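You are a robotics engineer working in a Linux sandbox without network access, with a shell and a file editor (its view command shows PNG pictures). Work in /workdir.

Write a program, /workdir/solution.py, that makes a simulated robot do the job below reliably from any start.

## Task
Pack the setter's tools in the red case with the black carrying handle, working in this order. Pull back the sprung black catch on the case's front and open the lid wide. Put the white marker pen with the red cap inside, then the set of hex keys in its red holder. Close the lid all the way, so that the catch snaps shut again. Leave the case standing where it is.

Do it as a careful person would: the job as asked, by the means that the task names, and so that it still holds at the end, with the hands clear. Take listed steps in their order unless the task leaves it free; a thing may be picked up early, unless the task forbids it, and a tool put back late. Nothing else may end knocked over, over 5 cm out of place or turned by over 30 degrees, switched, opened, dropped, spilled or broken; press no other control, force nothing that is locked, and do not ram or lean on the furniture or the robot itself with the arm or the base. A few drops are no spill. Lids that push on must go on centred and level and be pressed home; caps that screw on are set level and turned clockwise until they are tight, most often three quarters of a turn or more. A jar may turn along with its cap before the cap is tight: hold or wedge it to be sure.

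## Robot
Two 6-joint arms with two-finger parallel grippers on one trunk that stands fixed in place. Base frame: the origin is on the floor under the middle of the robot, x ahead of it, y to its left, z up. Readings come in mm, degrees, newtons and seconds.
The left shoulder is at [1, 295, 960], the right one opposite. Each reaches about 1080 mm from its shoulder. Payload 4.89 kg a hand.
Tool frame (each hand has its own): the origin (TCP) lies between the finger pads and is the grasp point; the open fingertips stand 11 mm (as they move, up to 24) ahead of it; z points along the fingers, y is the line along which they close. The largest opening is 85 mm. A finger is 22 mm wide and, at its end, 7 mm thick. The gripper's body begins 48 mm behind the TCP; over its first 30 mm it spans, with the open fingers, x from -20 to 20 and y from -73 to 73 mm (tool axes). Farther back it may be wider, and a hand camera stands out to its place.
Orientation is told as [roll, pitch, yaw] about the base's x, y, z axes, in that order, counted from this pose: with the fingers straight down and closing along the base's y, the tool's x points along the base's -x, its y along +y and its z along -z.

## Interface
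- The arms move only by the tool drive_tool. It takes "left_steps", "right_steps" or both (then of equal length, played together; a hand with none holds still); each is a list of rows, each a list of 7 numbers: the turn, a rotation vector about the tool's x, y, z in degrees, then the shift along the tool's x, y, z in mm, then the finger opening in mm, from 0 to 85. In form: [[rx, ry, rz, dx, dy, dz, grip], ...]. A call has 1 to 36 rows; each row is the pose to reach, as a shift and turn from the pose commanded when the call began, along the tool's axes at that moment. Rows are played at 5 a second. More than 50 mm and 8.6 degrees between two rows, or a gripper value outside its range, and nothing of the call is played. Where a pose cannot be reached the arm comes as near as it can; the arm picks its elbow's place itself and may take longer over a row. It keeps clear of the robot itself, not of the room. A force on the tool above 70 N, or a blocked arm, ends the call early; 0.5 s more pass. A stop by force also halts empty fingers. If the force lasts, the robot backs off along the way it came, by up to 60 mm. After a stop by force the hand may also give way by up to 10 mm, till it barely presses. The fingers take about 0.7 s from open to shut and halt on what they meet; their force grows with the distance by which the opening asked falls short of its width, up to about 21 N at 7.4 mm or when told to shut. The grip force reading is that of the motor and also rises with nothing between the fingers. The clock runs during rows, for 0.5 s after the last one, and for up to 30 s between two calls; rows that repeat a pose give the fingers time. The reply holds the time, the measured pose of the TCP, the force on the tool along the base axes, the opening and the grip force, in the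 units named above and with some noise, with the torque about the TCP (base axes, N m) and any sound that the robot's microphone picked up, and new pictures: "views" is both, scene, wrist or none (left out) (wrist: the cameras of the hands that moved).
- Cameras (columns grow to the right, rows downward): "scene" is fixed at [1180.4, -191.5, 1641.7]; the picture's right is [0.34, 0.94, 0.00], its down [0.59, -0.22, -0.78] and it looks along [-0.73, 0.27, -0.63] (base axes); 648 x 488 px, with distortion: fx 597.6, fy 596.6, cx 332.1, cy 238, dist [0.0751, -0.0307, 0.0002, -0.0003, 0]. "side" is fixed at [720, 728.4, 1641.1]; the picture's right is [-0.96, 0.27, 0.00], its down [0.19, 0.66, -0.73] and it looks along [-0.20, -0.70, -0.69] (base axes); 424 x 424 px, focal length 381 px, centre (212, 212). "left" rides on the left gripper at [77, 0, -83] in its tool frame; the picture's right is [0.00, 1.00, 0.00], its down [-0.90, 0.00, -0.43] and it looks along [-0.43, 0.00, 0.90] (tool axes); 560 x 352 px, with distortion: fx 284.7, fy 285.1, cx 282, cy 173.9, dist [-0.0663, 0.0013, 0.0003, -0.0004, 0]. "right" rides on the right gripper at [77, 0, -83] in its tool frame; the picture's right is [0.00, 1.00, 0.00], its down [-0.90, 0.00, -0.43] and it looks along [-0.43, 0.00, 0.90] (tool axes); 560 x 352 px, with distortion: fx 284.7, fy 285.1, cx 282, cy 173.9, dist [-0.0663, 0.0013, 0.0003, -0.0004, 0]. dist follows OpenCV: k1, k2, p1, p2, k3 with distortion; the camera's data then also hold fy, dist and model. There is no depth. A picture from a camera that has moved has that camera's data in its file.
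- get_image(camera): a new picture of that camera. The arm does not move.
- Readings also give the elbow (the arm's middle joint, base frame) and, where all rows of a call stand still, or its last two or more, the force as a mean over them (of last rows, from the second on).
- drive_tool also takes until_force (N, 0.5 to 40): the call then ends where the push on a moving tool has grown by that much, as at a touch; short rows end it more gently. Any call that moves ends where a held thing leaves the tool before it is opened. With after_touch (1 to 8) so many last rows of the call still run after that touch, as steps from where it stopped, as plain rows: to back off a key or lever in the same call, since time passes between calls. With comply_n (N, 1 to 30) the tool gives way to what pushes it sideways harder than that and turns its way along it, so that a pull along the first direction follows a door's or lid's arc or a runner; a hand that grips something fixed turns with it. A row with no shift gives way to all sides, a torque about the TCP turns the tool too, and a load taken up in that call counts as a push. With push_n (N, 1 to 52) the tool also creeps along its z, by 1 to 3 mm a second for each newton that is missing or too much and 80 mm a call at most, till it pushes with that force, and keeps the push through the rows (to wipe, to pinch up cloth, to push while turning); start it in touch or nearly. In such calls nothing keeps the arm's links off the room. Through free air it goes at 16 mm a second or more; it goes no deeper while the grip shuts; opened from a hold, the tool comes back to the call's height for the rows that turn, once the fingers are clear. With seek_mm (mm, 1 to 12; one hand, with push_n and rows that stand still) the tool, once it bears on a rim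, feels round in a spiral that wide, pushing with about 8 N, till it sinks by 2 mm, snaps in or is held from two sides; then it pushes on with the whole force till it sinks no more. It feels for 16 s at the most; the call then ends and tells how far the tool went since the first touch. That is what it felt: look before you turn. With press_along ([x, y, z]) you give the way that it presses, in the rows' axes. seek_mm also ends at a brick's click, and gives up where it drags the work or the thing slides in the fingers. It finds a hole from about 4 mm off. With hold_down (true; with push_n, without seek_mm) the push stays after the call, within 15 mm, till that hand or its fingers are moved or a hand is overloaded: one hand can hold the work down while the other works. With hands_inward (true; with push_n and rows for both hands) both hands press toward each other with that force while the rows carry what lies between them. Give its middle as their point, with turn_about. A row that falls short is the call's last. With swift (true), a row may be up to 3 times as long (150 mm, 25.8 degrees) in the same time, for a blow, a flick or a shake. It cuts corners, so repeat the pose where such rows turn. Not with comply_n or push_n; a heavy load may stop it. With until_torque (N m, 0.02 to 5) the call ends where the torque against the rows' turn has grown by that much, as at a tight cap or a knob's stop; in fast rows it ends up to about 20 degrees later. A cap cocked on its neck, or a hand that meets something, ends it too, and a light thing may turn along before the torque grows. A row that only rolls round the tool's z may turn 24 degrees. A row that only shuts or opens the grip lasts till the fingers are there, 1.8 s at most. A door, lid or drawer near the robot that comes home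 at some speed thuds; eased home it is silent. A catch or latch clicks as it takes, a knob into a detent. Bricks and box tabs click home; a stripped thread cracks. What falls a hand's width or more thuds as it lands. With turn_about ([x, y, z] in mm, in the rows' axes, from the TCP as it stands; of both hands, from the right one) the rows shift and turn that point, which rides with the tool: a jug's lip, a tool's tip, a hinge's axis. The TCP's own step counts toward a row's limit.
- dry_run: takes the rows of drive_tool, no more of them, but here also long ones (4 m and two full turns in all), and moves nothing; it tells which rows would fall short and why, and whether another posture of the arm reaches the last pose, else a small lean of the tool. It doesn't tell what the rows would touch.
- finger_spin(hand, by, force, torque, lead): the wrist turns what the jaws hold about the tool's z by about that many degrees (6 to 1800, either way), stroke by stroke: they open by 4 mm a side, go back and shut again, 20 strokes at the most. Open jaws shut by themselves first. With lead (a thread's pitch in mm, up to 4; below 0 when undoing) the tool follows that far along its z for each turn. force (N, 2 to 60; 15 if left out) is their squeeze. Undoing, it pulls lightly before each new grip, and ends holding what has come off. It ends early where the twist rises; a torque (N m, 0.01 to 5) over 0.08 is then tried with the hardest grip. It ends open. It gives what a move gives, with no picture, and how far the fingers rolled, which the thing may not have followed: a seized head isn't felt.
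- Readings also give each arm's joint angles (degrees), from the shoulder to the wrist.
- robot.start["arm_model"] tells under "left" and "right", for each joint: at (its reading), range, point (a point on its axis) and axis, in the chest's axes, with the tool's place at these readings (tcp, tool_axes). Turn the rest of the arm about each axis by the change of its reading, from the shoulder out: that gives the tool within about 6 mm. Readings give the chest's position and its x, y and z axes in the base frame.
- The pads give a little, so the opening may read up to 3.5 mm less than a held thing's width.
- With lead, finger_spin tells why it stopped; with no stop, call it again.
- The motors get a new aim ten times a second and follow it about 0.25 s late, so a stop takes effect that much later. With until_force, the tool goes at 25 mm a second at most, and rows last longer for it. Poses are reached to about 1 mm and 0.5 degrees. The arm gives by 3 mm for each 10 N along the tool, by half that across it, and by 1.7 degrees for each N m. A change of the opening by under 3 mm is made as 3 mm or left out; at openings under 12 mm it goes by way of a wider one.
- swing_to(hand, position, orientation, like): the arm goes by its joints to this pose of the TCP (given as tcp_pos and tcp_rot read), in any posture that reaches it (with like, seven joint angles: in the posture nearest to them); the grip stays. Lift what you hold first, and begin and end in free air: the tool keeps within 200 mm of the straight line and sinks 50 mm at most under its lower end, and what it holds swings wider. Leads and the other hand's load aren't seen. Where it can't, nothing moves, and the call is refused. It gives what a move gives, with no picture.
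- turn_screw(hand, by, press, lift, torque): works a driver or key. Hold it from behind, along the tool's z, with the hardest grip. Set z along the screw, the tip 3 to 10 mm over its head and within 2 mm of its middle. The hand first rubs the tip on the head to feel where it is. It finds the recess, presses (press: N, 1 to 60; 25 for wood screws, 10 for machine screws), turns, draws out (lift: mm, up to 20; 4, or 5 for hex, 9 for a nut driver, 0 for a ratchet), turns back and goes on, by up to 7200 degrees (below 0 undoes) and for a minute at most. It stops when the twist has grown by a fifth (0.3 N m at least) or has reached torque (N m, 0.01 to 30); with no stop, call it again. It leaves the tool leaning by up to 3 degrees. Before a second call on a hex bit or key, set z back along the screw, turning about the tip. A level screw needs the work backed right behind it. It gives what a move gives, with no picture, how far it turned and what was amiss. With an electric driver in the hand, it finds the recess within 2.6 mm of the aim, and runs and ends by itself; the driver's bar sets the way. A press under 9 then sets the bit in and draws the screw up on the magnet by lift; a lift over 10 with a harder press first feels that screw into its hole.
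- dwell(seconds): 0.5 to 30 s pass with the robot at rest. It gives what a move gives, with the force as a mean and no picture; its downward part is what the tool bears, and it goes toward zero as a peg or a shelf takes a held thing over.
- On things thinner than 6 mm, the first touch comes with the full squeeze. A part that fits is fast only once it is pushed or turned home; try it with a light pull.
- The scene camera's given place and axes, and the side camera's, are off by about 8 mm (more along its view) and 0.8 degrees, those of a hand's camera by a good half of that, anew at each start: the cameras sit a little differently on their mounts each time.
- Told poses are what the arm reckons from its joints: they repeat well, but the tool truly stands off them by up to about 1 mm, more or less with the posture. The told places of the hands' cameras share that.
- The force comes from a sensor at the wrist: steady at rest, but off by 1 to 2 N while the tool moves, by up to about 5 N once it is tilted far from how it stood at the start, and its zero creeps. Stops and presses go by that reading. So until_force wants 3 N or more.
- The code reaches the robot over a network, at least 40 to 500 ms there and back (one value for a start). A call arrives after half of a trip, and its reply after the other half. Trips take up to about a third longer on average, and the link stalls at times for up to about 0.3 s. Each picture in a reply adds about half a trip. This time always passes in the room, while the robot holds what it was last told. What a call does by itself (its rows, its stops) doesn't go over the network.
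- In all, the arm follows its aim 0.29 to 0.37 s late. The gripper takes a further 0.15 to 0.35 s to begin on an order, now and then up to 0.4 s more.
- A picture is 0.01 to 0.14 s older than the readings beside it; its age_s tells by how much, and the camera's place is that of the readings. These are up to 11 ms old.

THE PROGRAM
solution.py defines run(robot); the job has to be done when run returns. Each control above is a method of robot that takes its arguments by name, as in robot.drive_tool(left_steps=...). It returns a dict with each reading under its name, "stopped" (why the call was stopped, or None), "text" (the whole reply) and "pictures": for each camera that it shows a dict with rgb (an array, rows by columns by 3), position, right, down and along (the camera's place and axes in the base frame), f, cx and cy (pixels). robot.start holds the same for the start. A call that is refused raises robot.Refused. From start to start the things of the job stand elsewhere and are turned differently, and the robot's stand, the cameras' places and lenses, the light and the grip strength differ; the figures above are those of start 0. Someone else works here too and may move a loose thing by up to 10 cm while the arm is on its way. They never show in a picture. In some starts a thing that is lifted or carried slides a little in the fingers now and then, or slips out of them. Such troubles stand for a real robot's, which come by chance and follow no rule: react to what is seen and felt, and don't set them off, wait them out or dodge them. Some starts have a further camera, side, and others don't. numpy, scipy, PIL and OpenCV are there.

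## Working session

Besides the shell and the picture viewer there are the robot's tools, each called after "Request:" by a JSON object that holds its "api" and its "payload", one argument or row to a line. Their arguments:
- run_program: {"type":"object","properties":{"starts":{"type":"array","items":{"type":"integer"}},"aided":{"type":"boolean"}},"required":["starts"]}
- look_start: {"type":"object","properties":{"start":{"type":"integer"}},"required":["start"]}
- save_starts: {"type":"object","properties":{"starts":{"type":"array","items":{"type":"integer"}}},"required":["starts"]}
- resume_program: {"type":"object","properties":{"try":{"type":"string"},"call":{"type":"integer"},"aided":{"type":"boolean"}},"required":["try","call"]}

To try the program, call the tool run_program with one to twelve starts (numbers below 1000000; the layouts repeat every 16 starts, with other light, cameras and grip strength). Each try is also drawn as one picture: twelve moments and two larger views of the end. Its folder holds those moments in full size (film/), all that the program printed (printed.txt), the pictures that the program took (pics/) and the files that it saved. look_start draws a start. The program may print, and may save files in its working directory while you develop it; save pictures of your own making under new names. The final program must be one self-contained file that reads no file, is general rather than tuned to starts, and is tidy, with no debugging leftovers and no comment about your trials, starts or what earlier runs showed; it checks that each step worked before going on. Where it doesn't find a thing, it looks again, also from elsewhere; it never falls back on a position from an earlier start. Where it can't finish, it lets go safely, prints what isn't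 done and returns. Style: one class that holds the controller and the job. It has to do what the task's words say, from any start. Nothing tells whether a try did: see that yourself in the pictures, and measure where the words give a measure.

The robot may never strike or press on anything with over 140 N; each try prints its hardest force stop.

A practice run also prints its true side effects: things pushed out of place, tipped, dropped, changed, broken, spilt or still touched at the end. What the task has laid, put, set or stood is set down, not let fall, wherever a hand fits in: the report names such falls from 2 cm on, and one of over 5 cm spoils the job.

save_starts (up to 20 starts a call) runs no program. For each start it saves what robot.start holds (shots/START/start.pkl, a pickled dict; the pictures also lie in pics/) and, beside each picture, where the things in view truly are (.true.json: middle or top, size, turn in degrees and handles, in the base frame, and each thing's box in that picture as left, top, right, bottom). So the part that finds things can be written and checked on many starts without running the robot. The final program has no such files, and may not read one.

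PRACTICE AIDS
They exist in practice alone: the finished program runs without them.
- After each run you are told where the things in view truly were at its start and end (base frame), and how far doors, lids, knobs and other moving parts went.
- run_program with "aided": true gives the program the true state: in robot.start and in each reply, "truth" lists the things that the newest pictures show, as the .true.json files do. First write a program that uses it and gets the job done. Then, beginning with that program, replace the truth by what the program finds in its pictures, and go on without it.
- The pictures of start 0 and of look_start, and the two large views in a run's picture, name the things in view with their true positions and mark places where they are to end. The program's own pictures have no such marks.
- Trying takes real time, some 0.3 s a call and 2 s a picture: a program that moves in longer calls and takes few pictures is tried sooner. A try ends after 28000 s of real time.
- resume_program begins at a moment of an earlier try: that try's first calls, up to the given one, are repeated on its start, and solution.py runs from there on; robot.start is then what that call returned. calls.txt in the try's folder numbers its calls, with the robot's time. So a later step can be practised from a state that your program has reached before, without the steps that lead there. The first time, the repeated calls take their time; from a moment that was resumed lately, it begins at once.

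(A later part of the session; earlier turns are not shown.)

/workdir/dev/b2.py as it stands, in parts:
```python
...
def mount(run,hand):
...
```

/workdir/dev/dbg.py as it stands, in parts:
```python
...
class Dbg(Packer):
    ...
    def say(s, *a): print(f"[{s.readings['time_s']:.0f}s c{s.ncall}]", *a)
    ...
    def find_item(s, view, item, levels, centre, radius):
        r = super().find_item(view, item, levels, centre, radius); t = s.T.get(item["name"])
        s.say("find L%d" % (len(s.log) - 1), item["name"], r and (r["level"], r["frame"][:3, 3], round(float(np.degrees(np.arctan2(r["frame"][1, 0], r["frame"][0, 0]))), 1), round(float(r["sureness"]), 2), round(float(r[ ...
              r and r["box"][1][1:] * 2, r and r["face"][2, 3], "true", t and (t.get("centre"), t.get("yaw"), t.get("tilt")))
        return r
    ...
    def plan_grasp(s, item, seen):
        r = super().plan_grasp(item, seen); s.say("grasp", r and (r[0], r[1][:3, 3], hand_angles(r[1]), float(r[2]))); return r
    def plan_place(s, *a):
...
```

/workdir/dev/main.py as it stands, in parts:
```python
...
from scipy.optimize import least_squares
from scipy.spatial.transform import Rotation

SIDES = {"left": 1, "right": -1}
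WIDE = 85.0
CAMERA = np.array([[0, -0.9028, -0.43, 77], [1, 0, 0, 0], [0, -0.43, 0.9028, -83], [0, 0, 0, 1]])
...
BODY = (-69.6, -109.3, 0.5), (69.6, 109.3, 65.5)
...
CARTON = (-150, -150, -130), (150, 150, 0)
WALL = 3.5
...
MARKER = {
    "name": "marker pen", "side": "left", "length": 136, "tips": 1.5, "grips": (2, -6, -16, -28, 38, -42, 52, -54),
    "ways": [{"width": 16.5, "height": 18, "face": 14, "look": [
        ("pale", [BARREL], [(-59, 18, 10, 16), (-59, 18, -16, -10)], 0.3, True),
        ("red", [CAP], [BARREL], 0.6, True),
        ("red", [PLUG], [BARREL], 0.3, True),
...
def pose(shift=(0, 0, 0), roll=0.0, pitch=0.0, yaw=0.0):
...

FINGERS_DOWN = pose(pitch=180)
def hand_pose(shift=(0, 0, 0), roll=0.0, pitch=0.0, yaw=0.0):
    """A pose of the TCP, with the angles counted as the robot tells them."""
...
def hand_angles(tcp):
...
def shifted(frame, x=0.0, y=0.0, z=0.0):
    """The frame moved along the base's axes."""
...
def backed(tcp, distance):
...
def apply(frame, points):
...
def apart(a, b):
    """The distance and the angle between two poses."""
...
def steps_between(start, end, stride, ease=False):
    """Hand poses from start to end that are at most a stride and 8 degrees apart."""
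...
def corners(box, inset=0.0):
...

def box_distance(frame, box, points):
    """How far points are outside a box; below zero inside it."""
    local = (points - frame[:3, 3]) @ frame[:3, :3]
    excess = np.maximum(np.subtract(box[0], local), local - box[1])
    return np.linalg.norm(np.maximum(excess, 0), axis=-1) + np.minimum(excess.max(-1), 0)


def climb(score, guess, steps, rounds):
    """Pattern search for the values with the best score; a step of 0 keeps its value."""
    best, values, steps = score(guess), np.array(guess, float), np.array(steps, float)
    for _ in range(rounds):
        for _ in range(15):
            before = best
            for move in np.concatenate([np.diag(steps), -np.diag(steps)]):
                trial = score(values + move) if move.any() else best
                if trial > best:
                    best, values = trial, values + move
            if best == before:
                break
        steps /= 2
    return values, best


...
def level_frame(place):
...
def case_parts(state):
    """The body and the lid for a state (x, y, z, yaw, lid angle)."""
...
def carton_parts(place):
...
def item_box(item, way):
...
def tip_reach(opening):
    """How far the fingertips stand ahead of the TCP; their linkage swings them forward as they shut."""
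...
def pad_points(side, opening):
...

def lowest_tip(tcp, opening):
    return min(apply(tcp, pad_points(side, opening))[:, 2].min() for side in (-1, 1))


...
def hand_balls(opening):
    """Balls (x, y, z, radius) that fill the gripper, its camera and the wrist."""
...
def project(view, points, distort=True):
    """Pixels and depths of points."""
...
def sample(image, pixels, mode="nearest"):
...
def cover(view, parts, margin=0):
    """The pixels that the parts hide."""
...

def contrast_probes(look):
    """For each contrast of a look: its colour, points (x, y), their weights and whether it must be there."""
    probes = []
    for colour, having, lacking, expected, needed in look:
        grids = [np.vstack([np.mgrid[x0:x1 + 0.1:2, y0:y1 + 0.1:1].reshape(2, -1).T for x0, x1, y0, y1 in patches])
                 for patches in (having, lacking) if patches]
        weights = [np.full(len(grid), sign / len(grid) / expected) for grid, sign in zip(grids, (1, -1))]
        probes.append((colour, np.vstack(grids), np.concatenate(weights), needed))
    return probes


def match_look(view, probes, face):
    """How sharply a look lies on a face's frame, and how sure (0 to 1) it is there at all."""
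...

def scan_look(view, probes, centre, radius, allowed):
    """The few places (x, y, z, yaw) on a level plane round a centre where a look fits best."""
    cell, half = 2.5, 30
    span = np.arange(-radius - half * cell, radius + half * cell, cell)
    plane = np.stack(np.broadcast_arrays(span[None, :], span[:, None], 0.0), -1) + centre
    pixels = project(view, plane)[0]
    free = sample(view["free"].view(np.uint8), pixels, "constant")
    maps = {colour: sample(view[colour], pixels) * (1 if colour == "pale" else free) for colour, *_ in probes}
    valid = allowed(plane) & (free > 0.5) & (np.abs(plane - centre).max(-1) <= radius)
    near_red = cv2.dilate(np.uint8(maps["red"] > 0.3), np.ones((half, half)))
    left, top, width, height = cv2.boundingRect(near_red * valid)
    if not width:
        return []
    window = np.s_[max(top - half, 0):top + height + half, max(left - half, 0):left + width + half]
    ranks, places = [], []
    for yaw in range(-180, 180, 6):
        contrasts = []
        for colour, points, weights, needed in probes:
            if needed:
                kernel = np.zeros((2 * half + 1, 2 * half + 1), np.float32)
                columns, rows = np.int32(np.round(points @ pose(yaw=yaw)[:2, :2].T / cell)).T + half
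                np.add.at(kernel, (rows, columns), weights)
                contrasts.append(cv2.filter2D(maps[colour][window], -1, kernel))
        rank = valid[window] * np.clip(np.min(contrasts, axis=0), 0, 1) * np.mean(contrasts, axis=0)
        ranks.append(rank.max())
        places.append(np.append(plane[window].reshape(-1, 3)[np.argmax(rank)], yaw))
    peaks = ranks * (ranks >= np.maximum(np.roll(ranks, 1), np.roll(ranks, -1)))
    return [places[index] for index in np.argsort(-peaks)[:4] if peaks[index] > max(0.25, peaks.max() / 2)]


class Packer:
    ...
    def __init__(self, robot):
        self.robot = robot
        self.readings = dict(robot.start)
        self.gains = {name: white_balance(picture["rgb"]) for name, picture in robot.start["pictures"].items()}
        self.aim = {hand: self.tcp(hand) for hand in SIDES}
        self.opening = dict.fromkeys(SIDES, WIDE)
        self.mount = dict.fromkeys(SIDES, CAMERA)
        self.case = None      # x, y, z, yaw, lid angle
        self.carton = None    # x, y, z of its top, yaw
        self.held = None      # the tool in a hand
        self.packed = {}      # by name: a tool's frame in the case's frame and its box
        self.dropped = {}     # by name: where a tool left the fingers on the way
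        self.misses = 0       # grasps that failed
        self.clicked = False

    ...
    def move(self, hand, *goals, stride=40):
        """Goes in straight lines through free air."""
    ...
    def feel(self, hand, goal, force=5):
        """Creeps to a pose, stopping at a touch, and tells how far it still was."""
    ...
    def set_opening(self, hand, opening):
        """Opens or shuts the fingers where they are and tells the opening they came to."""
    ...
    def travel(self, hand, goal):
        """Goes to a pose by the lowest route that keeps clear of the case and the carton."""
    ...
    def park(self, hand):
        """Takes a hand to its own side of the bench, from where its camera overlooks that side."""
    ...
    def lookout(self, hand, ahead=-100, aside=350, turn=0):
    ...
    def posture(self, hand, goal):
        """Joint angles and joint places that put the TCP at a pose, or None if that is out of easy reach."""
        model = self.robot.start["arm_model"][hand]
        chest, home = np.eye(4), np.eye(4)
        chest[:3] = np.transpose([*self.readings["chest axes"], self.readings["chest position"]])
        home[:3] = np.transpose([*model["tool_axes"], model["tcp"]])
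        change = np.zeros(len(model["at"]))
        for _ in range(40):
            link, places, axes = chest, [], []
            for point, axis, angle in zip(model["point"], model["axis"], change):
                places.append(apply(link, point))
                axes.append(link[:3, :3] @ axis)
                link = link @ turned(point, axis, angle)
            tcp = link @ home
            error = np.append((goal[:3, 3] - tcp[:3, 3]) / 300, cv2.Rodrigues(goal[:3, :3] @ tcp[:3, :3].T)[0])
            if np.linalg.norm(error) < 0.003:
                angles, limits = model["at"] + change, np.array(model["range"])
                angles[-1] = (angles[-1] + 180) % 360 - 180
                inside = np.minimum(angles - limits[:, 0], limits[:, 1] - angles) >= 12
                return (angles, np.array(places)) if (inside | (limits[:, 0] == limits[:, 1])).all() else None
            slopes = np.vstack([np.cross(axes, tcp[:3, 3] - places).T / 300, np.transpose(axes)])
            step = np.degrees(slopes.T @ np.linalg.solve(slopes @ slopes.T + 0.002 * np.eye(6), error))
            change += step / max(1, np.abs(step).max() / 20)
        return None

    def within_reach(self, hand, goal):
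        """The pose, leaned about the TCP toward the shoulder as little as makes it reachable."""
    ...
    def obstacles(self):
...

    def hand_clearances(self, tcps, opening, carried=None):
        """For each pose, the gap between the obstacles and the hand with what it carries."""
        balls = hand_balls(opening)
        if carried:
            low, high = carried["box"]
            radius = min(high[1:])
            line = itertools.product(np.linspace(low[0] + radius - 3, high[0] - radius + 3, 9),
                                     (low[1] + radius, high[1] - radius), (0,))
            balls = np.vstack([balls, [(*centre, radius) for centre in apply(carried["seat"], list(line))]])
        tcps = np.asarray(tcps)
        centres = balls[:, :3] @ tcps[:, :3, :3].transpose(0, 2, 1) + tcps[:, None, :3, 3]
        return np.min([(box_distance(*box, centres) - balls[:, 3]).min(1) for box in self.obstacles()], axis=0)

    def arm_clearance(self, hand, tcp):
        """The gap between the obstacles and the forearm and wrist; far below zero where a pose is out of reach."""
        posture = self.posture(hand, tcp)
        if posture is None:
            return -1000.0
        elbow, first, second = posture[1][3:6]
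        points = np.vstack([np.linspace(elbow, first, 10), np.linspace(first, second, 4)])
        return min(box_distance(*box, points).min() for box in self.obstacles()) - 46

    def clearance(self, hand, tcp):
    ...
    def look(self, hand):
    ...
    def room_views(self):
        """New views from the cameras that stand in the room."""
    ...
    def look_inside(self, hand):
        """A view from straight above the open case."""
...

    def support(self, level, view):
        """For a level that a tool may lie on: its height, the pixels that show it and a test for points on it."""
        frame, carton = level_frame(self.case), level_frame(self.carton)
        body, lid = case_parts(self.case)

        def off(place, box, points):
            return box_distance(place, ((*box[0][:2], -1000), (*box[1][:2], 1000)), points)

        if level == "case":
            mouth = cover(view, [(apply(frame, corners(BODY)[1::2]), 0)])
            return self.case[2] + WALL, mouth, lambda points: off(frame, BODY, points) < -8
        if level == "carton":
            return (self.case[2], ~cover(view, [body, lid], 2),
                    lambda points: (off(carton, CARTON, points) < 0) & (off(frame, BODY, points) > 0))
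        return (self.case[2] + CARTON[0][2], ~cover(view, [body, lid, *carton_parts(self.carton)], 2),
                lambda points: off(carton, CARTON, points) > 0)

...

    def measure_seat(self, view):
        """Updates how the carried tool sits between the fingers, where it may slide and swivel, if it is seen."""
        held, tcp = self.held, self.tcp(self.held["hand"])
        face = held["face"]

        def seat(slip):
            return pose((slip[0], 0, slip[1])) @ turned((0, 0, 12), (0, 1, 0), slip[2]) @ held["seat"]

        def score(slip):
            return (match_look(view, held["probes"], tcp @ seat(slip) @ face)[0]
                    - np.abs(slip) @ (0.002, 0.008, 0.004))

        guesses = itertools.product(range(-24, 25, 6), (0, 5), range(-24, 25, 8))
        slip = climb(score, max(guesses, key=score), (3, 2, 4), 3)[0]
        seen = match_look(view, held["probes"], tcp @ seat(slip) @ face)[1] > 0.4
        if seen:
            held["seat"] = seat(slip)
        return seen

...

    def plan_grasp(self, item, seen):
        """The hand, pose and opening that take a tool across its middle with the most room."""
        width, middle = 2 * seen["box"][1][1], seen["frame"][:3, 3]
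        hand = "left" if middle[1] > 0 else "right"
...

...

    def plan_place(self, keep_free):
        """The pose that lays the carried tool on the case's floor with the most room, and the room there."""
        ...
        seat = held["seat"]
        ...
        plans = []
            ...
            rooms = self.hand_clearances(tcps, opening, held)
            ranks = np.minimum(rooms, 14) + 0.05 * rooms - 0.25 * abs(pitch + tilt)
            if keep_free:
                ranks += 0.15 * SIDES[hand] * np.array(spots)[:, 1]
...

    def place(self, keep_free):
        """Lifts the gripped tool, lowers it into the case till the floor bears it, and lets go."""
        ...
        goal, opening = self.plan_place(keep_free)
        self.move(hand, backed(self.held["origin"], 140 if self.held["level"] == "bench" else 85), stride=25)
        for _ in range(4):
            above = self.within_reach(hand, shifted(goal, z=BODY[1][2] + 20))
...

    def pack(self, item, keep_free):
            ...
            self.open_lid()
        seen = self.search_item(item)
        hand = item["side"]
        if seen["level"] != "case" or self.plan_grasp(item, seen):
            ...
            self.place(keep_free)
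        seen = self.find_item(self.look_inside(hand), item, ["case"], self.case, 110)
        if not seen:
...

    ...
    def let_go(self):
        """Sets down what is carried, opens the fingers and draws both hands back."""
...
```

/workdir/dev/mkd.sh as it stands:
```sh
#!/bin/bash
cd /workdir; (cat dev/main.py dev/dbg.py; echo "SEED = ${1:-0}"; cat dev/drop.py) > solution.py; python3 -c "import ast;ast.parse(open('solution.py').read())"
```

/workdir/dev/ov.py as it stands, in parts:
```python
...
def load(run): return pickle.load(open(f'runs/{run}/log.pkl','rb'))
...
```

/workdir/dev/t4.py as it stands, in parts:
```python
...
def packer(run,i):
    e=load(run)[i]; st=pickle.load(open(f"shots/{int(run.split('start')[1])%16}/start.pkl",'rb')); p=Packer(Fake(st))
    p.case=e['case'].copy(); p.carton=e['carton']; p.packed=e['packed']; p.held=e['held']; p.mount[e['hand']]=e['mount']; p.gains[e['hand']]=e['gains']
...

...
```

```bash
cd /workdir && python3 - <<'EOF'
import pickle,cv2,numpy as np
ims=[]
for run,idx in (('019_start109',13),('019_start114',13),('019_start114',14),('019_start114',16)):
    L=pickle.load(open(f'runs/{run}/log.pkl','rb')); im=np.ascontiguousarray(L[idx]['pic']['rgb'][...,::-1]); im=cv2.resize(im,None,fx=1.2,fy=1.2,interpolation=cv2.INTER_CUBIC); cv2.putText(im,f'{run} L{idx}',(4,16),0,0.55,(0,255,255),1); ims.append(im)
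cv2.imwrite('view/m.png',np.vstack([np.hstack(ims[k:k+2]) for k in range(0,4,2)]))
EOF
grep -h "carton \[" runs/019_*/trace.txt | cut -c10- | tr '\n' ' '; grep -h "find L.*hex" runs/019_start10[478]/trace.txt | cut -c10-170 | sed 's/array//g'; grep -n "SLIP" runs/019_start109/trace.txt; sed -n 50,60p runs/019_start109/calls.txt | tr '\n' ';'
```

```text
 carton [652.2  -0.5 949.4   0. ]  carton [700.1 -50.1 950.2   0. ]  carton [700.3   0.4 949.5   0. ]  carton [651.1  -2.  949.6   0. ]  carton [651.1  -0.7 949.1   0. ]  carton [752.1  99.6 949.5   0. ]  carton [703.2   0.7 949.9   0. ]  carton [700.5  50.  949.7   0. ]  carton [601.8  -0.8 950.2   0. ]  carton [649.8   0.6 949.1   0. ]  carton [702.5  -2.  949.5   0. ]  carton [651.5  -1.6 948.2   0. ] ] find L16 hex key set ('bench', ([ 683.5, -440.6,  834.2]), 136.5, 1.0, 1.65) [36. 28.] 12.0 true ([686.0, -442.0, 834.0], 136.0, 0)
] find L17 hex key set ('bench', ([ 685.5, -439.6,  834.2]), 135.8, 1.0, 1.96) [36. 28.] 12.0 true ([686.0, -442.0, 834.0], 136.0, 0)
] find L18 hex key set ('bench', ([ 685.5, -440.1,  834.2]), 135.8, 1.0, 2.09) [36. 28.] 12.0 true ([686.0, -442.0, 834.0], 136.0, 0)
] find L23 hex key set ('case', ([ 624.9, -117.3,  967.7]), -153.8, 1.0, 1.8) [36. 28.] 12.0 true ([626.0, -119.0, 968.0], -154.0, 0)
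] find L16 hex key set ('bench', ([ 670. , -360.5,  833.1]), -175.5, 1.0, 1.53) [36. 28.] 12.0 true ([674.0, -362.0, 834.0], -175.0, 0)
] find L17 hex key set ('bench', ([ 671. , -361. ,  833.1]), -174.8, 1.0, 1.77) [36. 28.] 12.0 true ([674.0, -362.0, 834.0], -175.0, 0)
] find L18 hex key set ('bench', ([ 672. , -361. ,  833.1]), -174.8, 1.0, 1.9) [36. 28.] 12.0 true ([674.0, -362.0, 834.0], -175.0, 0)
] find L23 hex key set ('case', ([610.5,  20.9, 966.6]), 88.5, 1.0, 2.13) [36. 28.] 12.0 true ([611.0, 19.0, 968.0], 89.0, 0)
] find L16 hex key set ('bench', ([ 699. , -264.2,  833.5]), -60.8, 1.0, 1.6) [36. 28.] 12.0 true ([701.0, -263.0, 834.0], -60.0, 0)
] find L17 hex key set ('bench', ([ 699.5, -262.2,  833.5]), -60.8, 1.0, 1.97) [36. 28.] 12.0 true ([701.0, -263.0, 834.0], -60.0, 0)
] find L18 hex key set ('bench', ([ 699.5, -261.7,  833.5]), -60.8, 1.0, 2.14) [36. 28.] 12.0 true ([701.0, -263.0, 834.0], -60.0, 0)
] find L24 hex key set ('case', ([774.2,  70.9, 967. ]), -25.5, 1.0, 2.14) [36. 28.] 12.0 true ([776.0, 71.0, 968.0], -25.0, 0)
27:[104s c53] SLIP marker pen after 6.9s from origin [-44.4 -88.  233.6] in case [ 56.3 299.2 129.6] stopped in row 11 (left hand): the held thing left the tool; the commanded pose is now the measured one
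50 97.6 s drive_tool;51 98.7 s drive_tool;52 101.6 s drive_tool;53 104.5 s drive_tool;54 106.2 s drive_tool;55 108.7 s drive_tool;56 109.8 s drive_tool;57 111.6 s drive_tool;58 112.7 s drive_tool;59 114.6 s drive_tool;60 115.8 s drive_tool;
```

View /workdir/view/m.png

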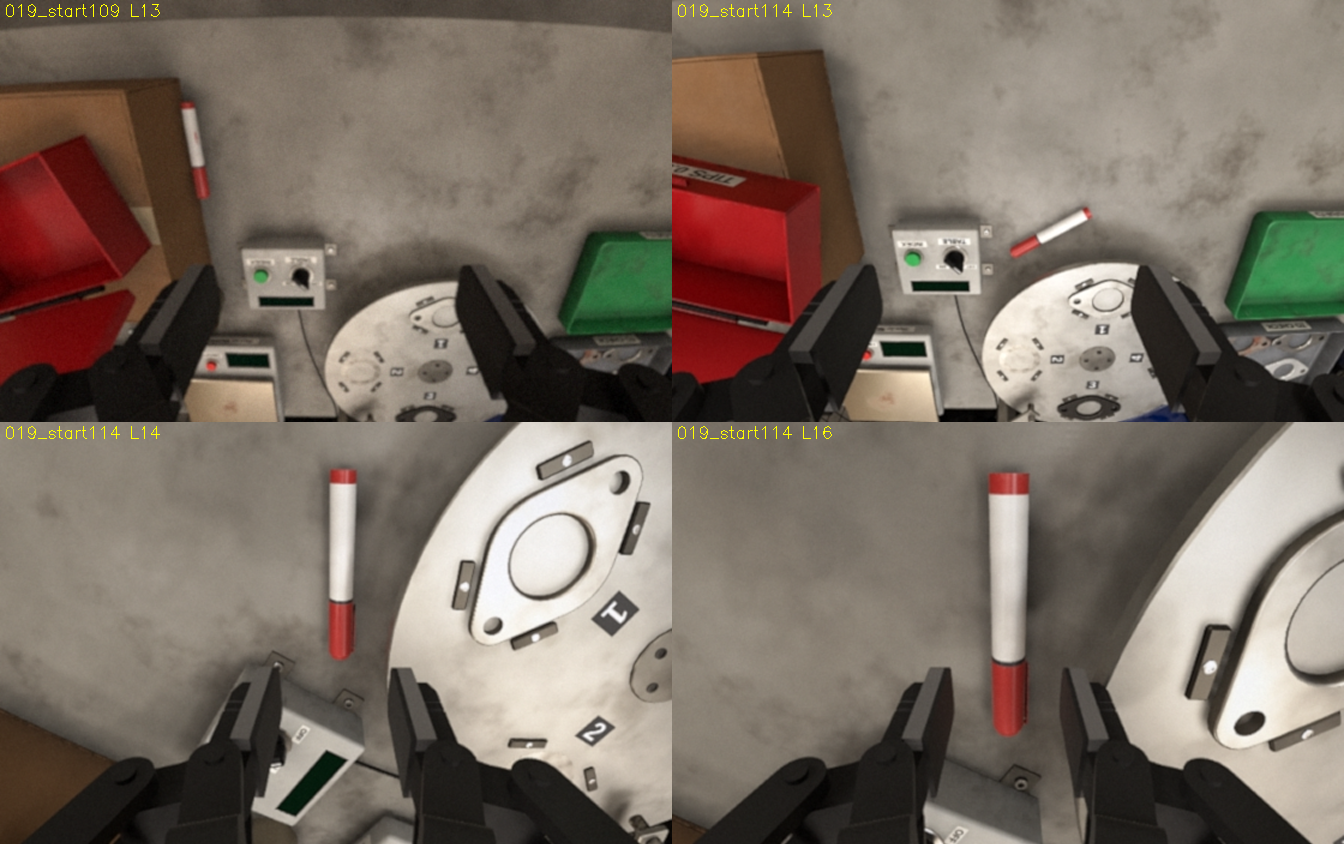

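```bash
cd /workdir && cp dev/main.py dev/main_v4.py && python3 - <<'EOF'
s=open('dev/main.py').read()
def rep(a,b,n=1):
    global s
    assert s.count(a)==n,(a,s.count(a))
    s=s.replace(a,b)
def between(a,b,new):
    global s
    i=s.index(a); j=s.index(b,i); s=s[:i]+new+s[j:]
rep("from scipy.spatial.transform import Rotation\n","from scipy.spatial import KDTree\nfrom scipy.spatial.transform import Rotation\n")
rep('''def box_distance(frame, box, points):''','''def heading(frame):
    return np.degrees(np.arctan2(frame[1, 0], frame[0, 0]))


def box_distance(frame, box, points):''')
rep('''def climb(score,''','''def ground_distance(frame, box, points):
    """The same, seen from straight above."""
    return box_distance(frame, ((*box[0][:2], -2000), (*box[1][:2], 2000)), points)


def climb(score,''')
rep('''def lowest_tip(tcp, opening):
    return min(apply(tcp, pad_points(side, opening))[:, 2].min() for side in (-1, 1))
''','''def lowest_tip(tcp, *openings):
    return min(apply(tcp, pad_points(side, opening))[:, 2].min() for side in (-1, 1) for opening in openings)
''')
rep('''def contrast_probes(look):
    """For each contrast''','''def standing_points(views, centre):
    """Points on the edges of what stands up from the level round a centre: there all views show the same edge."""
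    span, heights, window = np.arange(-140, 141, 2.0), np.arange(-6, 125, 3.0), (5, 5)
    plane = np.stack(np.broadcast_arrays(span[None, :], span[:, None], 0.0), -1) + centre
    masks = [cv2.erode(view["free"].view(np.uint8), np.ones((7, 7)), borderValue=0) for view in views]
    agreements, strengths = [], []
    for height in heights:
        slopes, counts = [], 0
        for view, mask in zip(views, masks):
            pixels = project(view, plane + (0, 0, height))[0]
            free = sample(mask, pixels, "constant")
            slopes.append(np.gradient(sample(view["pale"], pixels)) * free)
            counts += free
        common = (np.sum(slopes, axis=0) ** 2).sum(0) / np.maximum(counts, 1) ** 2
        total = np.square(slopes).sum((0, 1)) / np.maximum(counts, 1)
        agreements.append(cv2.blur(common, window) / (cv2.blur(total, window) + 0.015 ** 2) * (counts > 3.5))
        strengths.append(common * (common > 0.6 * cv2.dilate(common, np.ones(window))))
    best = np.argmax(agreements, axis=0)
    found = (np.max(agreements, axis=0) > 0.8) & (np.take_along_axis(np.array(strengths), best[None], 0)[0] > 0.04 ** 2)
    return (plane + heights[best][..., None] * (0, 0, 1))[found & (heights[best] > 8)]


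def contrast_probes(look, stretch=1.0):
    """For each contrast''')
rep("probes.append((colour, np.vstack(grids), np.concatenate(weights), needed))","probes.append((colour, np.vstack(grids) * (stretch, 1), np.concatenate(weights), needed))")
rep("    cell, half = 2.5, 30\n","    cell, half = 2.5, 32\n")
rep('''        self.packed = {}      # by name: a tool's frame in the case's frame and its box
''','''        self.clutter = None   # points that fill what stands near a fallen tool
        self.packed = {}      # by name: a tool's frame in the case's frame and its box
''')
between("    def hand_clearances(self","    def arm_clearance(",'''    def gaps(self, points):
        """How far points are from the nearest obstacle."""
        gaps = [box_distance(*box, points) for box in self.obstacles()]
        return np.min(gaps + [self.clutter.query(points)[0] - 1] if self.clutter else gaps, axis=0)

    def hand_clearances(self, tcps, opening, carried=None):
        """For each pose, the gap between the obstacles and the hand with what it carries."""
        balls = hand_balls(opening)
        if carried:
            low, high = carried["box"]
            radius = min(high[1:])
            line = itertools.product(np.linspace(low[0] + radius - 3, high[0] - radius + 3, 9),
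                                     (low[1] + radius, high[1] - radius), (0,))
            balls = np.vstack([balls, [(*centre, radius) for centre in apply(carried["seat"], list(line))]])
        tcps = np.asarray(tcps)
        centres = balls[:, :3] @ tcps[:, :3, :3].transpose(0, 2, 1) + tcps[:, None, :3, 3]
        return (self.gaps(centres) - balls[:, 3]).min(1)

''')
rep('''        return min(box_distance(*box, points).min() for box in self.obstacles()) - 46
''','''        return self.gaps(points).min() - 46
''')
between("    def support(self, level, view):","    def measure_seat(",'''    def support(self, level):
        """For a level that a tool may lie on: its height, and a test for how far inside it points are."""
        case, carton = level_frame(self.case), level_frame(self.carton)
        height, depth = {
            "bench": (CARTON[0][2], lambda points: ground_distance(carton, CARTON, points)),
            "carton": (0, lambda points: np.minimum(ground_distance(case, BODY, points),
                                                    -ground_distance(carton, CARTON, points))),
            "case": (WALL, lambda points: -ground_distance(case, BODY, points) - 8),
            "rim": (BODY[1][2] - 7, lambda points: 45 - np.abs(ground_distance(case, BODY, points))),
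        }[level]
        return self.case[2] + height, depth

    def showing(self, level, view):
        """The view without the pixels in which a level is hidden."""
        body, lid = case_parts(self.case)
        if level == "case":
            shown = cover(view, [(body[0][1::2], 0)])
        else:
            hiding = {"bench": [body, lid, *carton_parts(self.carton)], "carton": [body, lid], "rim": []}[level]
            shown = ~cover(view, hiding, 2) if level != "bench" else ~cover(view, hiding)
        return {**view, "free": view["free"] & shown}

    def find_item(self, view, item, levels, centre, radius):
        """The likeliest sighting of a tool within a radius, or None."""
        fallen, sightings = item["name"] in self.dropped, []
        # A tool that is propped up looks longer or shorter than one that lies flat.
        for stretch in (1, 0.88, 1.12, 0.77) if fallen else (1,):
            for level, way in itertools.product(levels, item["ways"] if fallen else item["ways"][:1]):
                (floor, depth), probes = self.support(level), contrast_probes(way["look"], stretch)
                for place in scan_look(self.showing(level, view), probes, np.append(centre[:2], floor + way["face"]),
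                                       radius, lambda points: depth(points) > 0):
                    face, rank = settle_look([view], probes, level_frame(place), (2, 2, 0, 0, 3))
                    sightings.append({"frame": shifted(face, z=way["height"] / 2 - way["face"]), "rank": rank,
                                      "face": pose((0, 0, way["face"] - way["height"] / 2)), "stretch": stretch,
                                      "box": item_box(item, way), "probes": contrast_probes(way["look"]),
                                      "level": level})
            if any(seen["rank"] > 1.3 for seen in sightings):
                break
        return max((seen for seen in sightings if seen["rank"] > 0.8), key=lambda seen: seen["rank"], default=None)

    def track_item(self, view, item, seen):
        """A sighting brought up to date from a nearer view, or None."""
        face, rank = settle_look([view], seen["probes"], seen["frame"] @ seen["face"], (2, 2, 0, 0, 3))
        if rank > 1.2:
            return {**seen, "frame": face @ np.linalg.inv(seen["face"])}
        return self.find_item(view, item, [seen["level"]], seen["frame"][:3, 3], 130)

    def ring_views(self, hand, middle):
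        """Views of a point from five places round it."""
        height = max(middle[2] + 170, self.case[2] + 130)
        circle = [(40 * np.cos(turn), 40 * np.sin(turn), 0) for turn in np.radians(range(0, 360, 72))]

        def ring(shift):
            return [self.within_reach(hand, hand_pose(np.add(shift, spot) + (*middle[:2], height))) for spot in circle]

        def merit(shift):
            sight = np.array([np.linspace(middle, apply(tcp, CAMERA[:3, 3]), 24)[2:] for tcp in ring(shift)])
            return (5 * min(15, *(self.clearance(hand, tcp) for tcp in ring(shift)))
                    + 25 * (self.gaps(sight).min(1) > 4).sum() - 0.1 * np.linalg.norm(shift))

        views, self.opening[hand] = [], WIDE
        self.park(*set(SIDES) - {hand})
        for tcp in ring(max(itertools.product((40, 0, -50), (0, -60, 60, -120, 120), (0, 60)), key=merit)):
            self.travel(hand, tcp)
            views.append(self.look(hand))
        return views

    def inspect_item(self, item, rough):
        """Measures how a fallen tool truly lies and what stands near it; None if it is not there after all."""
        middle, level = rough["frame"][:3, 3], rough["level"]
        views = self.ring_views(self.hand_for(item, rough), middle)
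        for view in views:
            seen = self.find_item(view, item, [level], middle, 70)
            if seen:
                break
        else:
            return None
        eye, reach = view["pose"][:3, 3], seen["box"][1][0] * seen["stretch"]
        ends = apply(seen["frame"] @ seen["face"], [(-reach, 0, 0), (reach, 0, 0)])

        def face_through(rises):
            """The face whose ends are raised along the view's rays to them."""
            back, front = ends + (eye - ends) * (np.array(rises) / (eye - ends)[:, 2])[:, None]
            x, y, z = front - back
            return pose((back + front) / 2, 0, *np.degrees([-np.arctan2(z, np.hypot(x, y)), np.arctan2(y, x)]))

        guesses = map(face_through, itertools.product(range(-64, 113, 8), repeat=2))
        face = max(guesses, key=lambda guess: sum(match_look(view, seen["probes"], guess)[0] for view in views))
        face, rank = settle_look(views, seen["probes"], face, (2, 2, 4, 4, 3))
        frame, floor = face @ np.linalg.inv(seen["face"]), self.support(level)[0]
        flat = pose((*frame[:2, 3], floor + seen["box"][1][2]), yaw=heading(frame))
        if level != "rim" and apart(frame, flat)[0] < 6 and apart(frame, flat)[1] < 7:
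            frame = settle_look(views, seen["probes"], flat @ seen["face"], (2, 2, 0, 0, 3))[0] @ np.linalg.inv(seen["face"])
        if rank < 0.7 or self.gaps(apply(frame, [(x, 0, 0) for x in (-30, 0, 30)])).max() < 3:
            return None
        if level == "bench":
            tops = standing_points(views, (*frame[:2, 3], floor))
            tops = tops[box_distance(frame, seen["box"], tops) > 7]
            columns = [(x, y, z) for x, y, top in tops for z in np.arange(top, floor, -5)]
            self.clutter = KDTree(columns) if columns else None
        return {**seen, "frame": frame}

    def search_item(self, item):
        """Looks for a tool from more and more places."""
        own, self.clutter = item["side"], None
        other, = set(SIDES) - {own}
        places = [(own, (-100, 350)), (own, None), (own, (40, 270)), (own, (-230, 270)), (own, (-40, 560)),
                  (other, (-100, 350)), (other, (-230, 270)), (other, (40, 270))]
        fallen = item["name"] in self.dropped
        if fallen and np.linalg.norm(self.dropped[item["name"]][:2] - self.case[:2]) < 150:
            places.insert(0, places.pop(1))

        def sightings():
            for hand, place in places:
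                self.park(*set(SIDES) - {hand})
                if place:
                    self.travel(hand, self.lookout(hand, *place))
                    view, levels = self.look(hand), ["bench", "carton"]
                else:
                    view, levels = self.look_inside(hand), ["bench", "carton", "case"]
                yield self.find_item(view, item, levels + ["rim"] * fallen, self.tcp(hand)[:3, 3] + (60, 0, 0), 330)
            for view in self.room_views():
                yield self.find_item(view, item, ["bench", "carton"], self.case, 700)

        for seen in filter(None, sightings()):
            seen = self.inspect_item(item, seen) if fallen or self.misses else seen
            if seen:
                return seen
        self.dropped[item["name"]] = self.case[:3]
        raise RuntimeError(f"the {item['name']} is nowhere to be seen")

''')
rep('''def scan_look(view, probes, centre, radius, allowed):''','''def settle_look(views, probes, face, steps):
    """Moves a face by (x, y, z, pitch, yaw) to where a look fits the views best, and ranks that fit."""
    def moved(values):
        return face @ pose(values[:3], 0, *values[3:])

    def sharpness(values):
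        return sum(match_look(view, probes, moved(values))[0] for view in views)

    best = moved(climb(sharpness, np.zeros(5), steps, 3)[0])
    return best, np.median([np.prod(match_look(view, probes, best)) for view in views])


def scan_look(view, probes, centre, radius, allowed):''')
between("    def plan_grasp(self, item, seen):","    def plan_place(",'''    def hand_for(self, item, seen):
        if seen["level"] != "bench":
            return item["side"]
        return "left" if seen["frame"][1, 3] > self.carton[1] else "right"

    def plan_grasp(self, item, seen):
        """The pose and opening that take a tool across its middle with the most room, or None."""
        hand, frame, (_, half) = self.hand_for(item, seen), seen["frame"], seen["box"]
        width, wanted = 2 * half[1], item["grips"][self.misses // 2 % 3]
        flips = {flip: abs((heading(frame) + flip + 180) % 360 - 180) for flip in (0, 180)}
        slope = np.degrees(np.arcsin(frame[2, 0]))

        def cost(choice):
            flip, roll, pitch, along, slack = choice
            return (0.4 * abs(roll) + 0.3 * abs(pitch) + 0.3 * abs(along - wanted) + 0.02 * flips[flip] - 0.2 * slack
                    + 0.2 * max(abs(pitch - slope * np.cos(np.radians(flip))) - 30, 0))

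        def comfort(room):
            return min(room, 10) + 0.3 * min(room, 25)

        best, plan = -np.inf, None
        for choice in sorted(itertools.product([flip for flip in flips if flips[flip] < 135],
                                               (0, -8, 8, -16, 16, -24, 24), (0, -12, 12, -25, 25),
                                               item["grips"], (22, 10)), key=cost):
            if comfort(np.inf) - cost(choice) <= best:
                break
            flip, roll, pitch, along, slack = choice
            grip = hand_pose((along, 0, 0), roll, pitch, flip)
            tcp = frame @ backed(grip, (lowest_tip(grip, width, width + slack) + half[2] - item["tips"]) / grip[2, 2])
            room = self.hand_clearances([backed(tcp, back) for back in (0, 12, *range(25, 200, 25))], width + slack).min()
            if room > 2 and comfort(room) - cost(choice) > best and self.hand_clearances([tcp], width)[0] > 0 and all(
                    self.arm_clearance(hand, backed(tcp, back)) > 5 for back in (0, 70, 140)):
                best, plan = comfort(room) - cost(choice), (tcp, width + slack)
        return plan

    def plan_nudge(self, item, seen):
        """A stroke of the shut fingers against one end of a tool that swings it away from what it lies against."""
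        hand, reach = self.hand_for(item, seen), seen["box"][1][0]
        floor, depth = self.support(seen["level"])
        ground = pose((*seen["frame"][:2, 3], floor), yaw=heading(seen["frame"]))
        best, plan = -np.inf, None
        for end, side, turn, lean in itertools.product((-1, 1), (-1, 1), (-90, 90), (0, 15, 25, 35, 45)):
            tilted = pose(roll=-side * lean) @ hand_pose(yaw=turn) @ pose((0, 0, -tip_reach(0)))
            tilted = shifted(tilted, z=2.5 - lowest_tip(tilted, 0))
            stroke = [ground @ shifted(tilted, end * (reach + 8 + x), side * y) for x, y in ((9, 2), (-2, 2), (-40, 30))]
            descent = [backed(stroke[0], back) for back in range(0, 141, 20)]
            middle, front = apply(ground, [(-38 * end, 15 * side, 8), (-end * (reach + 38), 4 * side, 8)])
            rooms = self.hand_clearances(descent + stroke, 0)
            merit = (3 * min(rooms.min(), 4) + min(rooms[-1], 30) + min(self.gaps(front), 10) - 0.1 * lean
                     - 0.03 * abs(middle[0] - self.carton[0] + 30))
            stays = seen["level"] != "carton" or ground_distance(level_frame(self.carton), CARTON, middle) < -15
            if rooms.min() > -3 and stays and merit > best and abs(hand_angles(stroke[0])[2]) < 140 and all(
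                    self.arm_clearance(hand, tcp) > 5 for tcp in (descent[-1], stroke[0], stroke[-1])):
                best, plan = merit, stroke
        return plan

    def nudge(self, item, seen):
        """Pushes a tool out to where the fingers fit round it."""
        hand, stroke = self.hand_for(item, seen), self.plan_nudge(item, seen)
        if stroke is None:
            raise RuntimeError(f"there is no room to take the {item['name']}")
        self.opening[hand] = 0
        self.travel(hand, backed(stroke[0], 140))
        self.move(hand, backed(stroke[0], 70), stride=20)
        if self.feel(hand, stroke[0], 4) > 5:
            raise RuntimeError(f"the fingers met something beside the {item['name']}")
        for tcp in stroke[1:]:
            self.feel(hand, tcp, 4)
        free = shifted(self.tcp(hand), *(stroke[0] - stroke[1])[:3, 3] / 2)
        self.move(hand, free, backed(free, 140), stride=20)
        self.opening[hand] = WIDE

    def pick(self, item, seen):
        """Closes in on a tool, looking again on the way, and grips it."""
        hand = self.hand_for(item, seen)
        self.park(*set(SIDES) - {hand})
        for back in (140, 70, 70, 70, 70):
            plan = self.plan_grasp(item, seen)
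            if plan is None:
                raise RuntimeError(f"there is no room to take the {item['name']}")
            goal, self.opening[hand] = plan
            if back < 140 and max(apart(self.tcp(hand), backed(goal, back))) < 6:
                break
            self.travel(hand, backed(goal, back))
            seen = self.track_item(self.look(hand), item, seen)
            if not seen:
                raise RuntimeError(f"the {item['name']} is no longer where it was")
        self.misses += 1
        if self.feel(hand, backed(goal, 30)) > 8:
            raise RuntimeError(f"the fingers met something above the {item['name']}")
        if match_look(self.look(hand), seen["probes"], seen["frame"] @ seen["face"])[1] < 0.3:
            raise RuntimeError(f"the {item['name']} has been moved")
        # The fingertips feel for what the tool lies on and rise from there to their height.
        rise = lowest_tip(np.linalg.inv(seen["frame"]) @ goal, self.opening[hand]) + seen["box"][1][2]
        if self.feel(hand, backed(goal, -rise - 3)) > 8:
            raise RuntimeError(f"the fingers met something above the {item['name']}")
        goal = backed(self.tcp(hand), rise)
        self.move(hand, goal)
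        width = self.set_opening(hand, 0)
        if not any(-4 < width - way["width"] < 9 for way in item["ways"]):
            raise RuntimeError(f"the fingers shut to {width:.0f} mm, not on the {item['name']}")
        lying = np.linalg.inv(goal) @ seen["frame"]
        ends = np.sign(-lying[0, 0])
        seat = (pose((lying[0, 3], 0, lying[2, 3]), pitch=np.degrees(np.arcsin(ends * lying[2, 0])))
                @ FINGERS_DOWN @ pose(yaw=90 - 90 * ends))
        self.held = {**seen, "item": item, "hand": hand, "width": width, "seat": seat, "origin": goal}
        sits = self.measure_seat(self.look(hand)) and apart(seat, self.held["seat"])[0] < 12
        if not sits and self.misses < 3:
            self.held = None
            raise RuntimeError(f"the {item['name']} sits badly in the fingers")
        self.misses = 0

''')
rep('''            ranks = np.minimum(rooms, 14) + 0.05 * rooms - 0.25 * abs(pitch + tilt)
''','''            ranks = np.minimum(rooms, 14) + 0.05 * rooms - 0.25 * abs(pitch + tilt) - 0.02 * abs(yaw + self.case[3])
''')
rep('''        self.move(hand, backed(self.held["origin"], 140 if self.held["level"] == "bench" else 85), stride=25)
''','''        self.lift()
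''')
rep('''    def place(self, keep_free):''','''    def lift(self):
        """Lifts the gripped tool and points it at the bench's edge, so that it cannot roll off if it drops."""
        hand, origin = self.held["hand"], self.held["origin"]
        raised = backed(origin, 70)
        square = self.within_reach(hand, hand_pose(raised[:3, 3] + (0, 0, 15)))
        if self.held["level"] != "bench":
            self.move(hand, backed(origin, 85), stride=25)
        elif all(self.clearance(hand, step) > 10 for step in steps_between(raised, square, 25)):
            self.move(hand, raised, square, stride=25)
        else:
            self.move(hand, backed(origin, 140), stride=25)

    def place(self, keep_free):''')
between('''        seen = self.search_item(item)
        hand = item["side"]''','''        seen = self.find_item(self.look_inside(hand)''','''        seen, hand = self.search_item(item), item["side"]
        inside = (box_distance(level_frame(self.case), BODY, apply(seen["frame"], corners(seen["box"]))) < 3).all()
        for _ in range(0 if inside else 3):
            if not self.plan_grasp(item, seen):
                self.nudge(item, seen)
                seen = self.search_item(item)
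        if not inside or self.misses < 2 and self.plan_grasp(item, seen):
            self.pick(item, seen)
            hand = self.held["hand"]
            self.place(keep_free)
        self.clutter = None
''')
open('dev/main.py','w').write(s)
d=open('dev/dbg.py').read()
d=d.replace('''s.say("grasp", r and (r[0], r[1][:3, 3], hand_angles(r[1]), float(r[2]))); return r''','''s.say("grasp", r and (apply(np.linalg.inv(seen["frame"]), r[0][:3, 3]), hand_angles(r[0]), float(r[1]), "room", round(float(s.hand_clearances([r[0]], r[1])[0]), 1))); return r
    def plan_nudge(s, item, seen):
        r = super().plan_nudge(item, seen); s.say("nudge", r and (apply(np.linalg.inv(seen["frame"]), r[0][:3, 3]), hand_angles(r[0]), "room", s.hand_clearances(r, 0))); return r
    def inspect_item(s, item, rough):
        r = super().inspect_item(item, rough); t = s.T.get(item["name"]); s.log[-1]["clutter"] = s.clutter and s.clutter.data; s.log[-1]["seen"] = r
        s.say("inspect L%d" % (len(s.log) - 1), r and (r["level"], r["frame"][:3, 3], round(float(heading(r["frame"]))), "slope", round(float(np.degrees(np.arcsin(r["frame"][2, 0]))))), "clutter", s.clutter and s.clutter.n, "true", t and (t.get("centre"), t.get("yaw"), t.get("tilt"), t.get("foot_top_z"))); return r''')
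d=d.replace('''round(float(r["sureness"]), 2), ''','''r["stretch"], ''')
d=d.replace('''r and r["box"][1][1:] * 2, r and r["face"][2, 3], ''','''r and r["face"][2, 3], ''')
open('dev/dbg.py','w').write(d)
EOF
cat dev/e7.py | head -30
```

```text
def run(robot):
    p = Dbg(robot); h = "left"; p.opening[h] = 38.5
    for k in range(12):
        r = p.play(h, [backed(p.aim[h], -4.5)] * 3, views="both" if k in (7, 9) else "wrist"); t = p.T["marker pen"]
        print(k, r["left_tcp_pos"], r["left_wrist_force"], r["left_wrist_torque"], t["centre"], t["yaw"])
        if np.linalg.norm(r["left_wrist_force"]) > 12: break
```

```bash
cd /workdir && cat > dev/mkr.py <<'EOF'
"""mkr.py RUN CALL STEP [extra.py]: solution.py that resumes RUN after CALL with a fallen tool (STEP m or h)"""
import sys,pickle,base64,numpy as np
run,call,step=sys.argv[1],int(sys.argv[2]),sys.argv[3]
L=[e for e in pickle.load(open(f'runs/{run}/log.pkl','rb')) if e['call']<=call]; e=L[-1]
st=dict(case=e['case'],carton=e['carton'],packed=e['packed'],mount={q['hand']:q['mount'] for q in L},gains={q['hand']:q['gains'] for q in L})
start=pickle.load(open(f"shots/{int(run.split('start')[1])%16}/start.pkl",'rb'))
blob=base64.b64encode(pickle.dumps((st,start['arm_model']))).decode()
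open('solution.py','w').write(open('dev/main.py').read()+open('dev/dbg.py').read()+(open(sys.argv[4]).read() if len(sys.argv)>4 else '')+f'''
_run0 = run
def run(robot):
    import base64
    st, model = _pickle.loads(base64.b64decode("{blob}"))
    robot.start.setdefault("arm_model", model); robot.start.setdefault("pictures", {{}})
    init = Dbg.__init__
    def patched(s, robot):
        init(s, robot); s.case, s.carton, s.packed = st["case"], st["carton"], st["packed"]; s.mount.update(st["mount"]); s.gains.update(st["gains"])
        s.gains["scene"] = np.ones(3); s.tgrip = 0
        s.dropped[{"'marker pen'" if step=='m' else "'hex key set'"}] = s.tcp({"'left'" if step=='m' else "'right'"})[:3, 3]
        s.opening = dict.fromkeys(SIDES, 84.0); s.let_go()
        s.find_case = s.open_lid = lambda: None
        if {step=='h'}:
            pack = s.pack; s.pack = lambda item, **k: item is MARKER or pack(item, **k)
    Dbg.__init__ = patched
    _run0(robot)
''')
EOF
python3 dev/mkr.py 019_start109 53 m
```

```text
(no output)
```

Request:
{"api": "resume_program", "payload": {
  "try": "019_start109",
  "call": 53,
  "aided": true
}}

```text
start 109: the program ran to its end; ended at 701 s after 265 calls; force stops 0; side effects: none; picture: runs/020_start109/film.png
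truly, at the start (base frame, mm): tip case lid middle [693.0, 16.0, 1026.0], turned to -0.0 degrees (shut 0.0, open 100.0); marker pen middle [697.0, 403.0, 829.0], turned 12.0 degrees; welding tip case middle [695.0, 16.0, 983.0], turned -72.0 degrees; hex key set middle [725.0, -407.0, 834.0], turned -109.0 degrees; tip case catch middle [619.0, -9.0, 1003.0], turned to -0.0 degrees (shut 0.0, open 40.0)
truly, at the end (base frame, mm): tip case lid middle [788.0, 46.0, 1084.0], turned to 100.0 degrees (shut 0.0, open 100.0); marker pen middle [731.0, 163.0, 830.0], turned -4.0 degrees; welding tip case middle [694.0, 16.0, 983.0], turned -72.0 degrees; hex key set middle [725.0, -407.0, 834.0], turned -109.0 degrees; round table index button middle [831.0, 241.0, 865.0], slid to -0.0 (shut 0.0, open 4.0); round table power switch middle [831.0, 302.0, 872.0], turned to 0.0 degrees (shut 0.0, open 90.0); taped carton middle [700.0, 0.0, 885.0], turned -90.0 degrees; stud middle [888.0, 120.0, 831.0], turned 175.0 degrees; tip case catch middle [780.0, 43.0, 1165.0], turned to -0.0 degrees (shut 0.0, open 40.0); stud middle [911.0, 125.0, 840.0], turned -87.0 degrees; stud middle [899.0, 111.0, 841.0], turned 88.0 degrees; stud middle [903.0, 120.0, 831.0], turned -5.0 degrees; steel cup middle [910.0, 120.0, 845.0], turned -90.0 degrees; stud middle [917.0, 119.0, 831.0], turned 175.0 degrees; stud middle [932.0, 120.0, 831.0], turned -5.0 degrees; stud middle [955.0, 34.0, 827.0], turned 120.0 degrees
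truly, parts that move: tip case lid turns from 0 (shut) to 100 (open) degrees: -0 at the start, -0 to 100 on the way, 100 at the end; tip case catch turns from 0 (shut) to 40 (open) degrees: -0 at the start, -0 to 30.8 on the way, -0 at the end; round table power switch turns from 0 (shut) to 90 (open) degrees: 0 at the start, 0 to 0 on the way, 0 at the end; round table index button slides from 0 (shut) to 4 (open) mm: -0 at the start, -0 to -0 on the way, -0 at the end; gauge plunger slides from 0 (shut) to 70 (open) mm: 0 at the start, 0 to 0 on the way, 0 at the end; small round table turns from 0 (shut) to 360 (open) degrees: -0 at the start, -0 to -0 on the way, -0 at the end
there is no room to take the marker pen. the fingers met something beside the marker pen. the fingers met something beside the marker pen. there is no room to take the marker pen. the fingers met something beside the marker pen. the fingers met something beside the marker pen. the fingers met something beside the marker pen. the fingers met something beside the marker pen. the fingers met something beside the marker pen. the fingers met something beside the marker pen. packing the marker pen, packing the hex key set, closing the lid, clearing the hands.
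```

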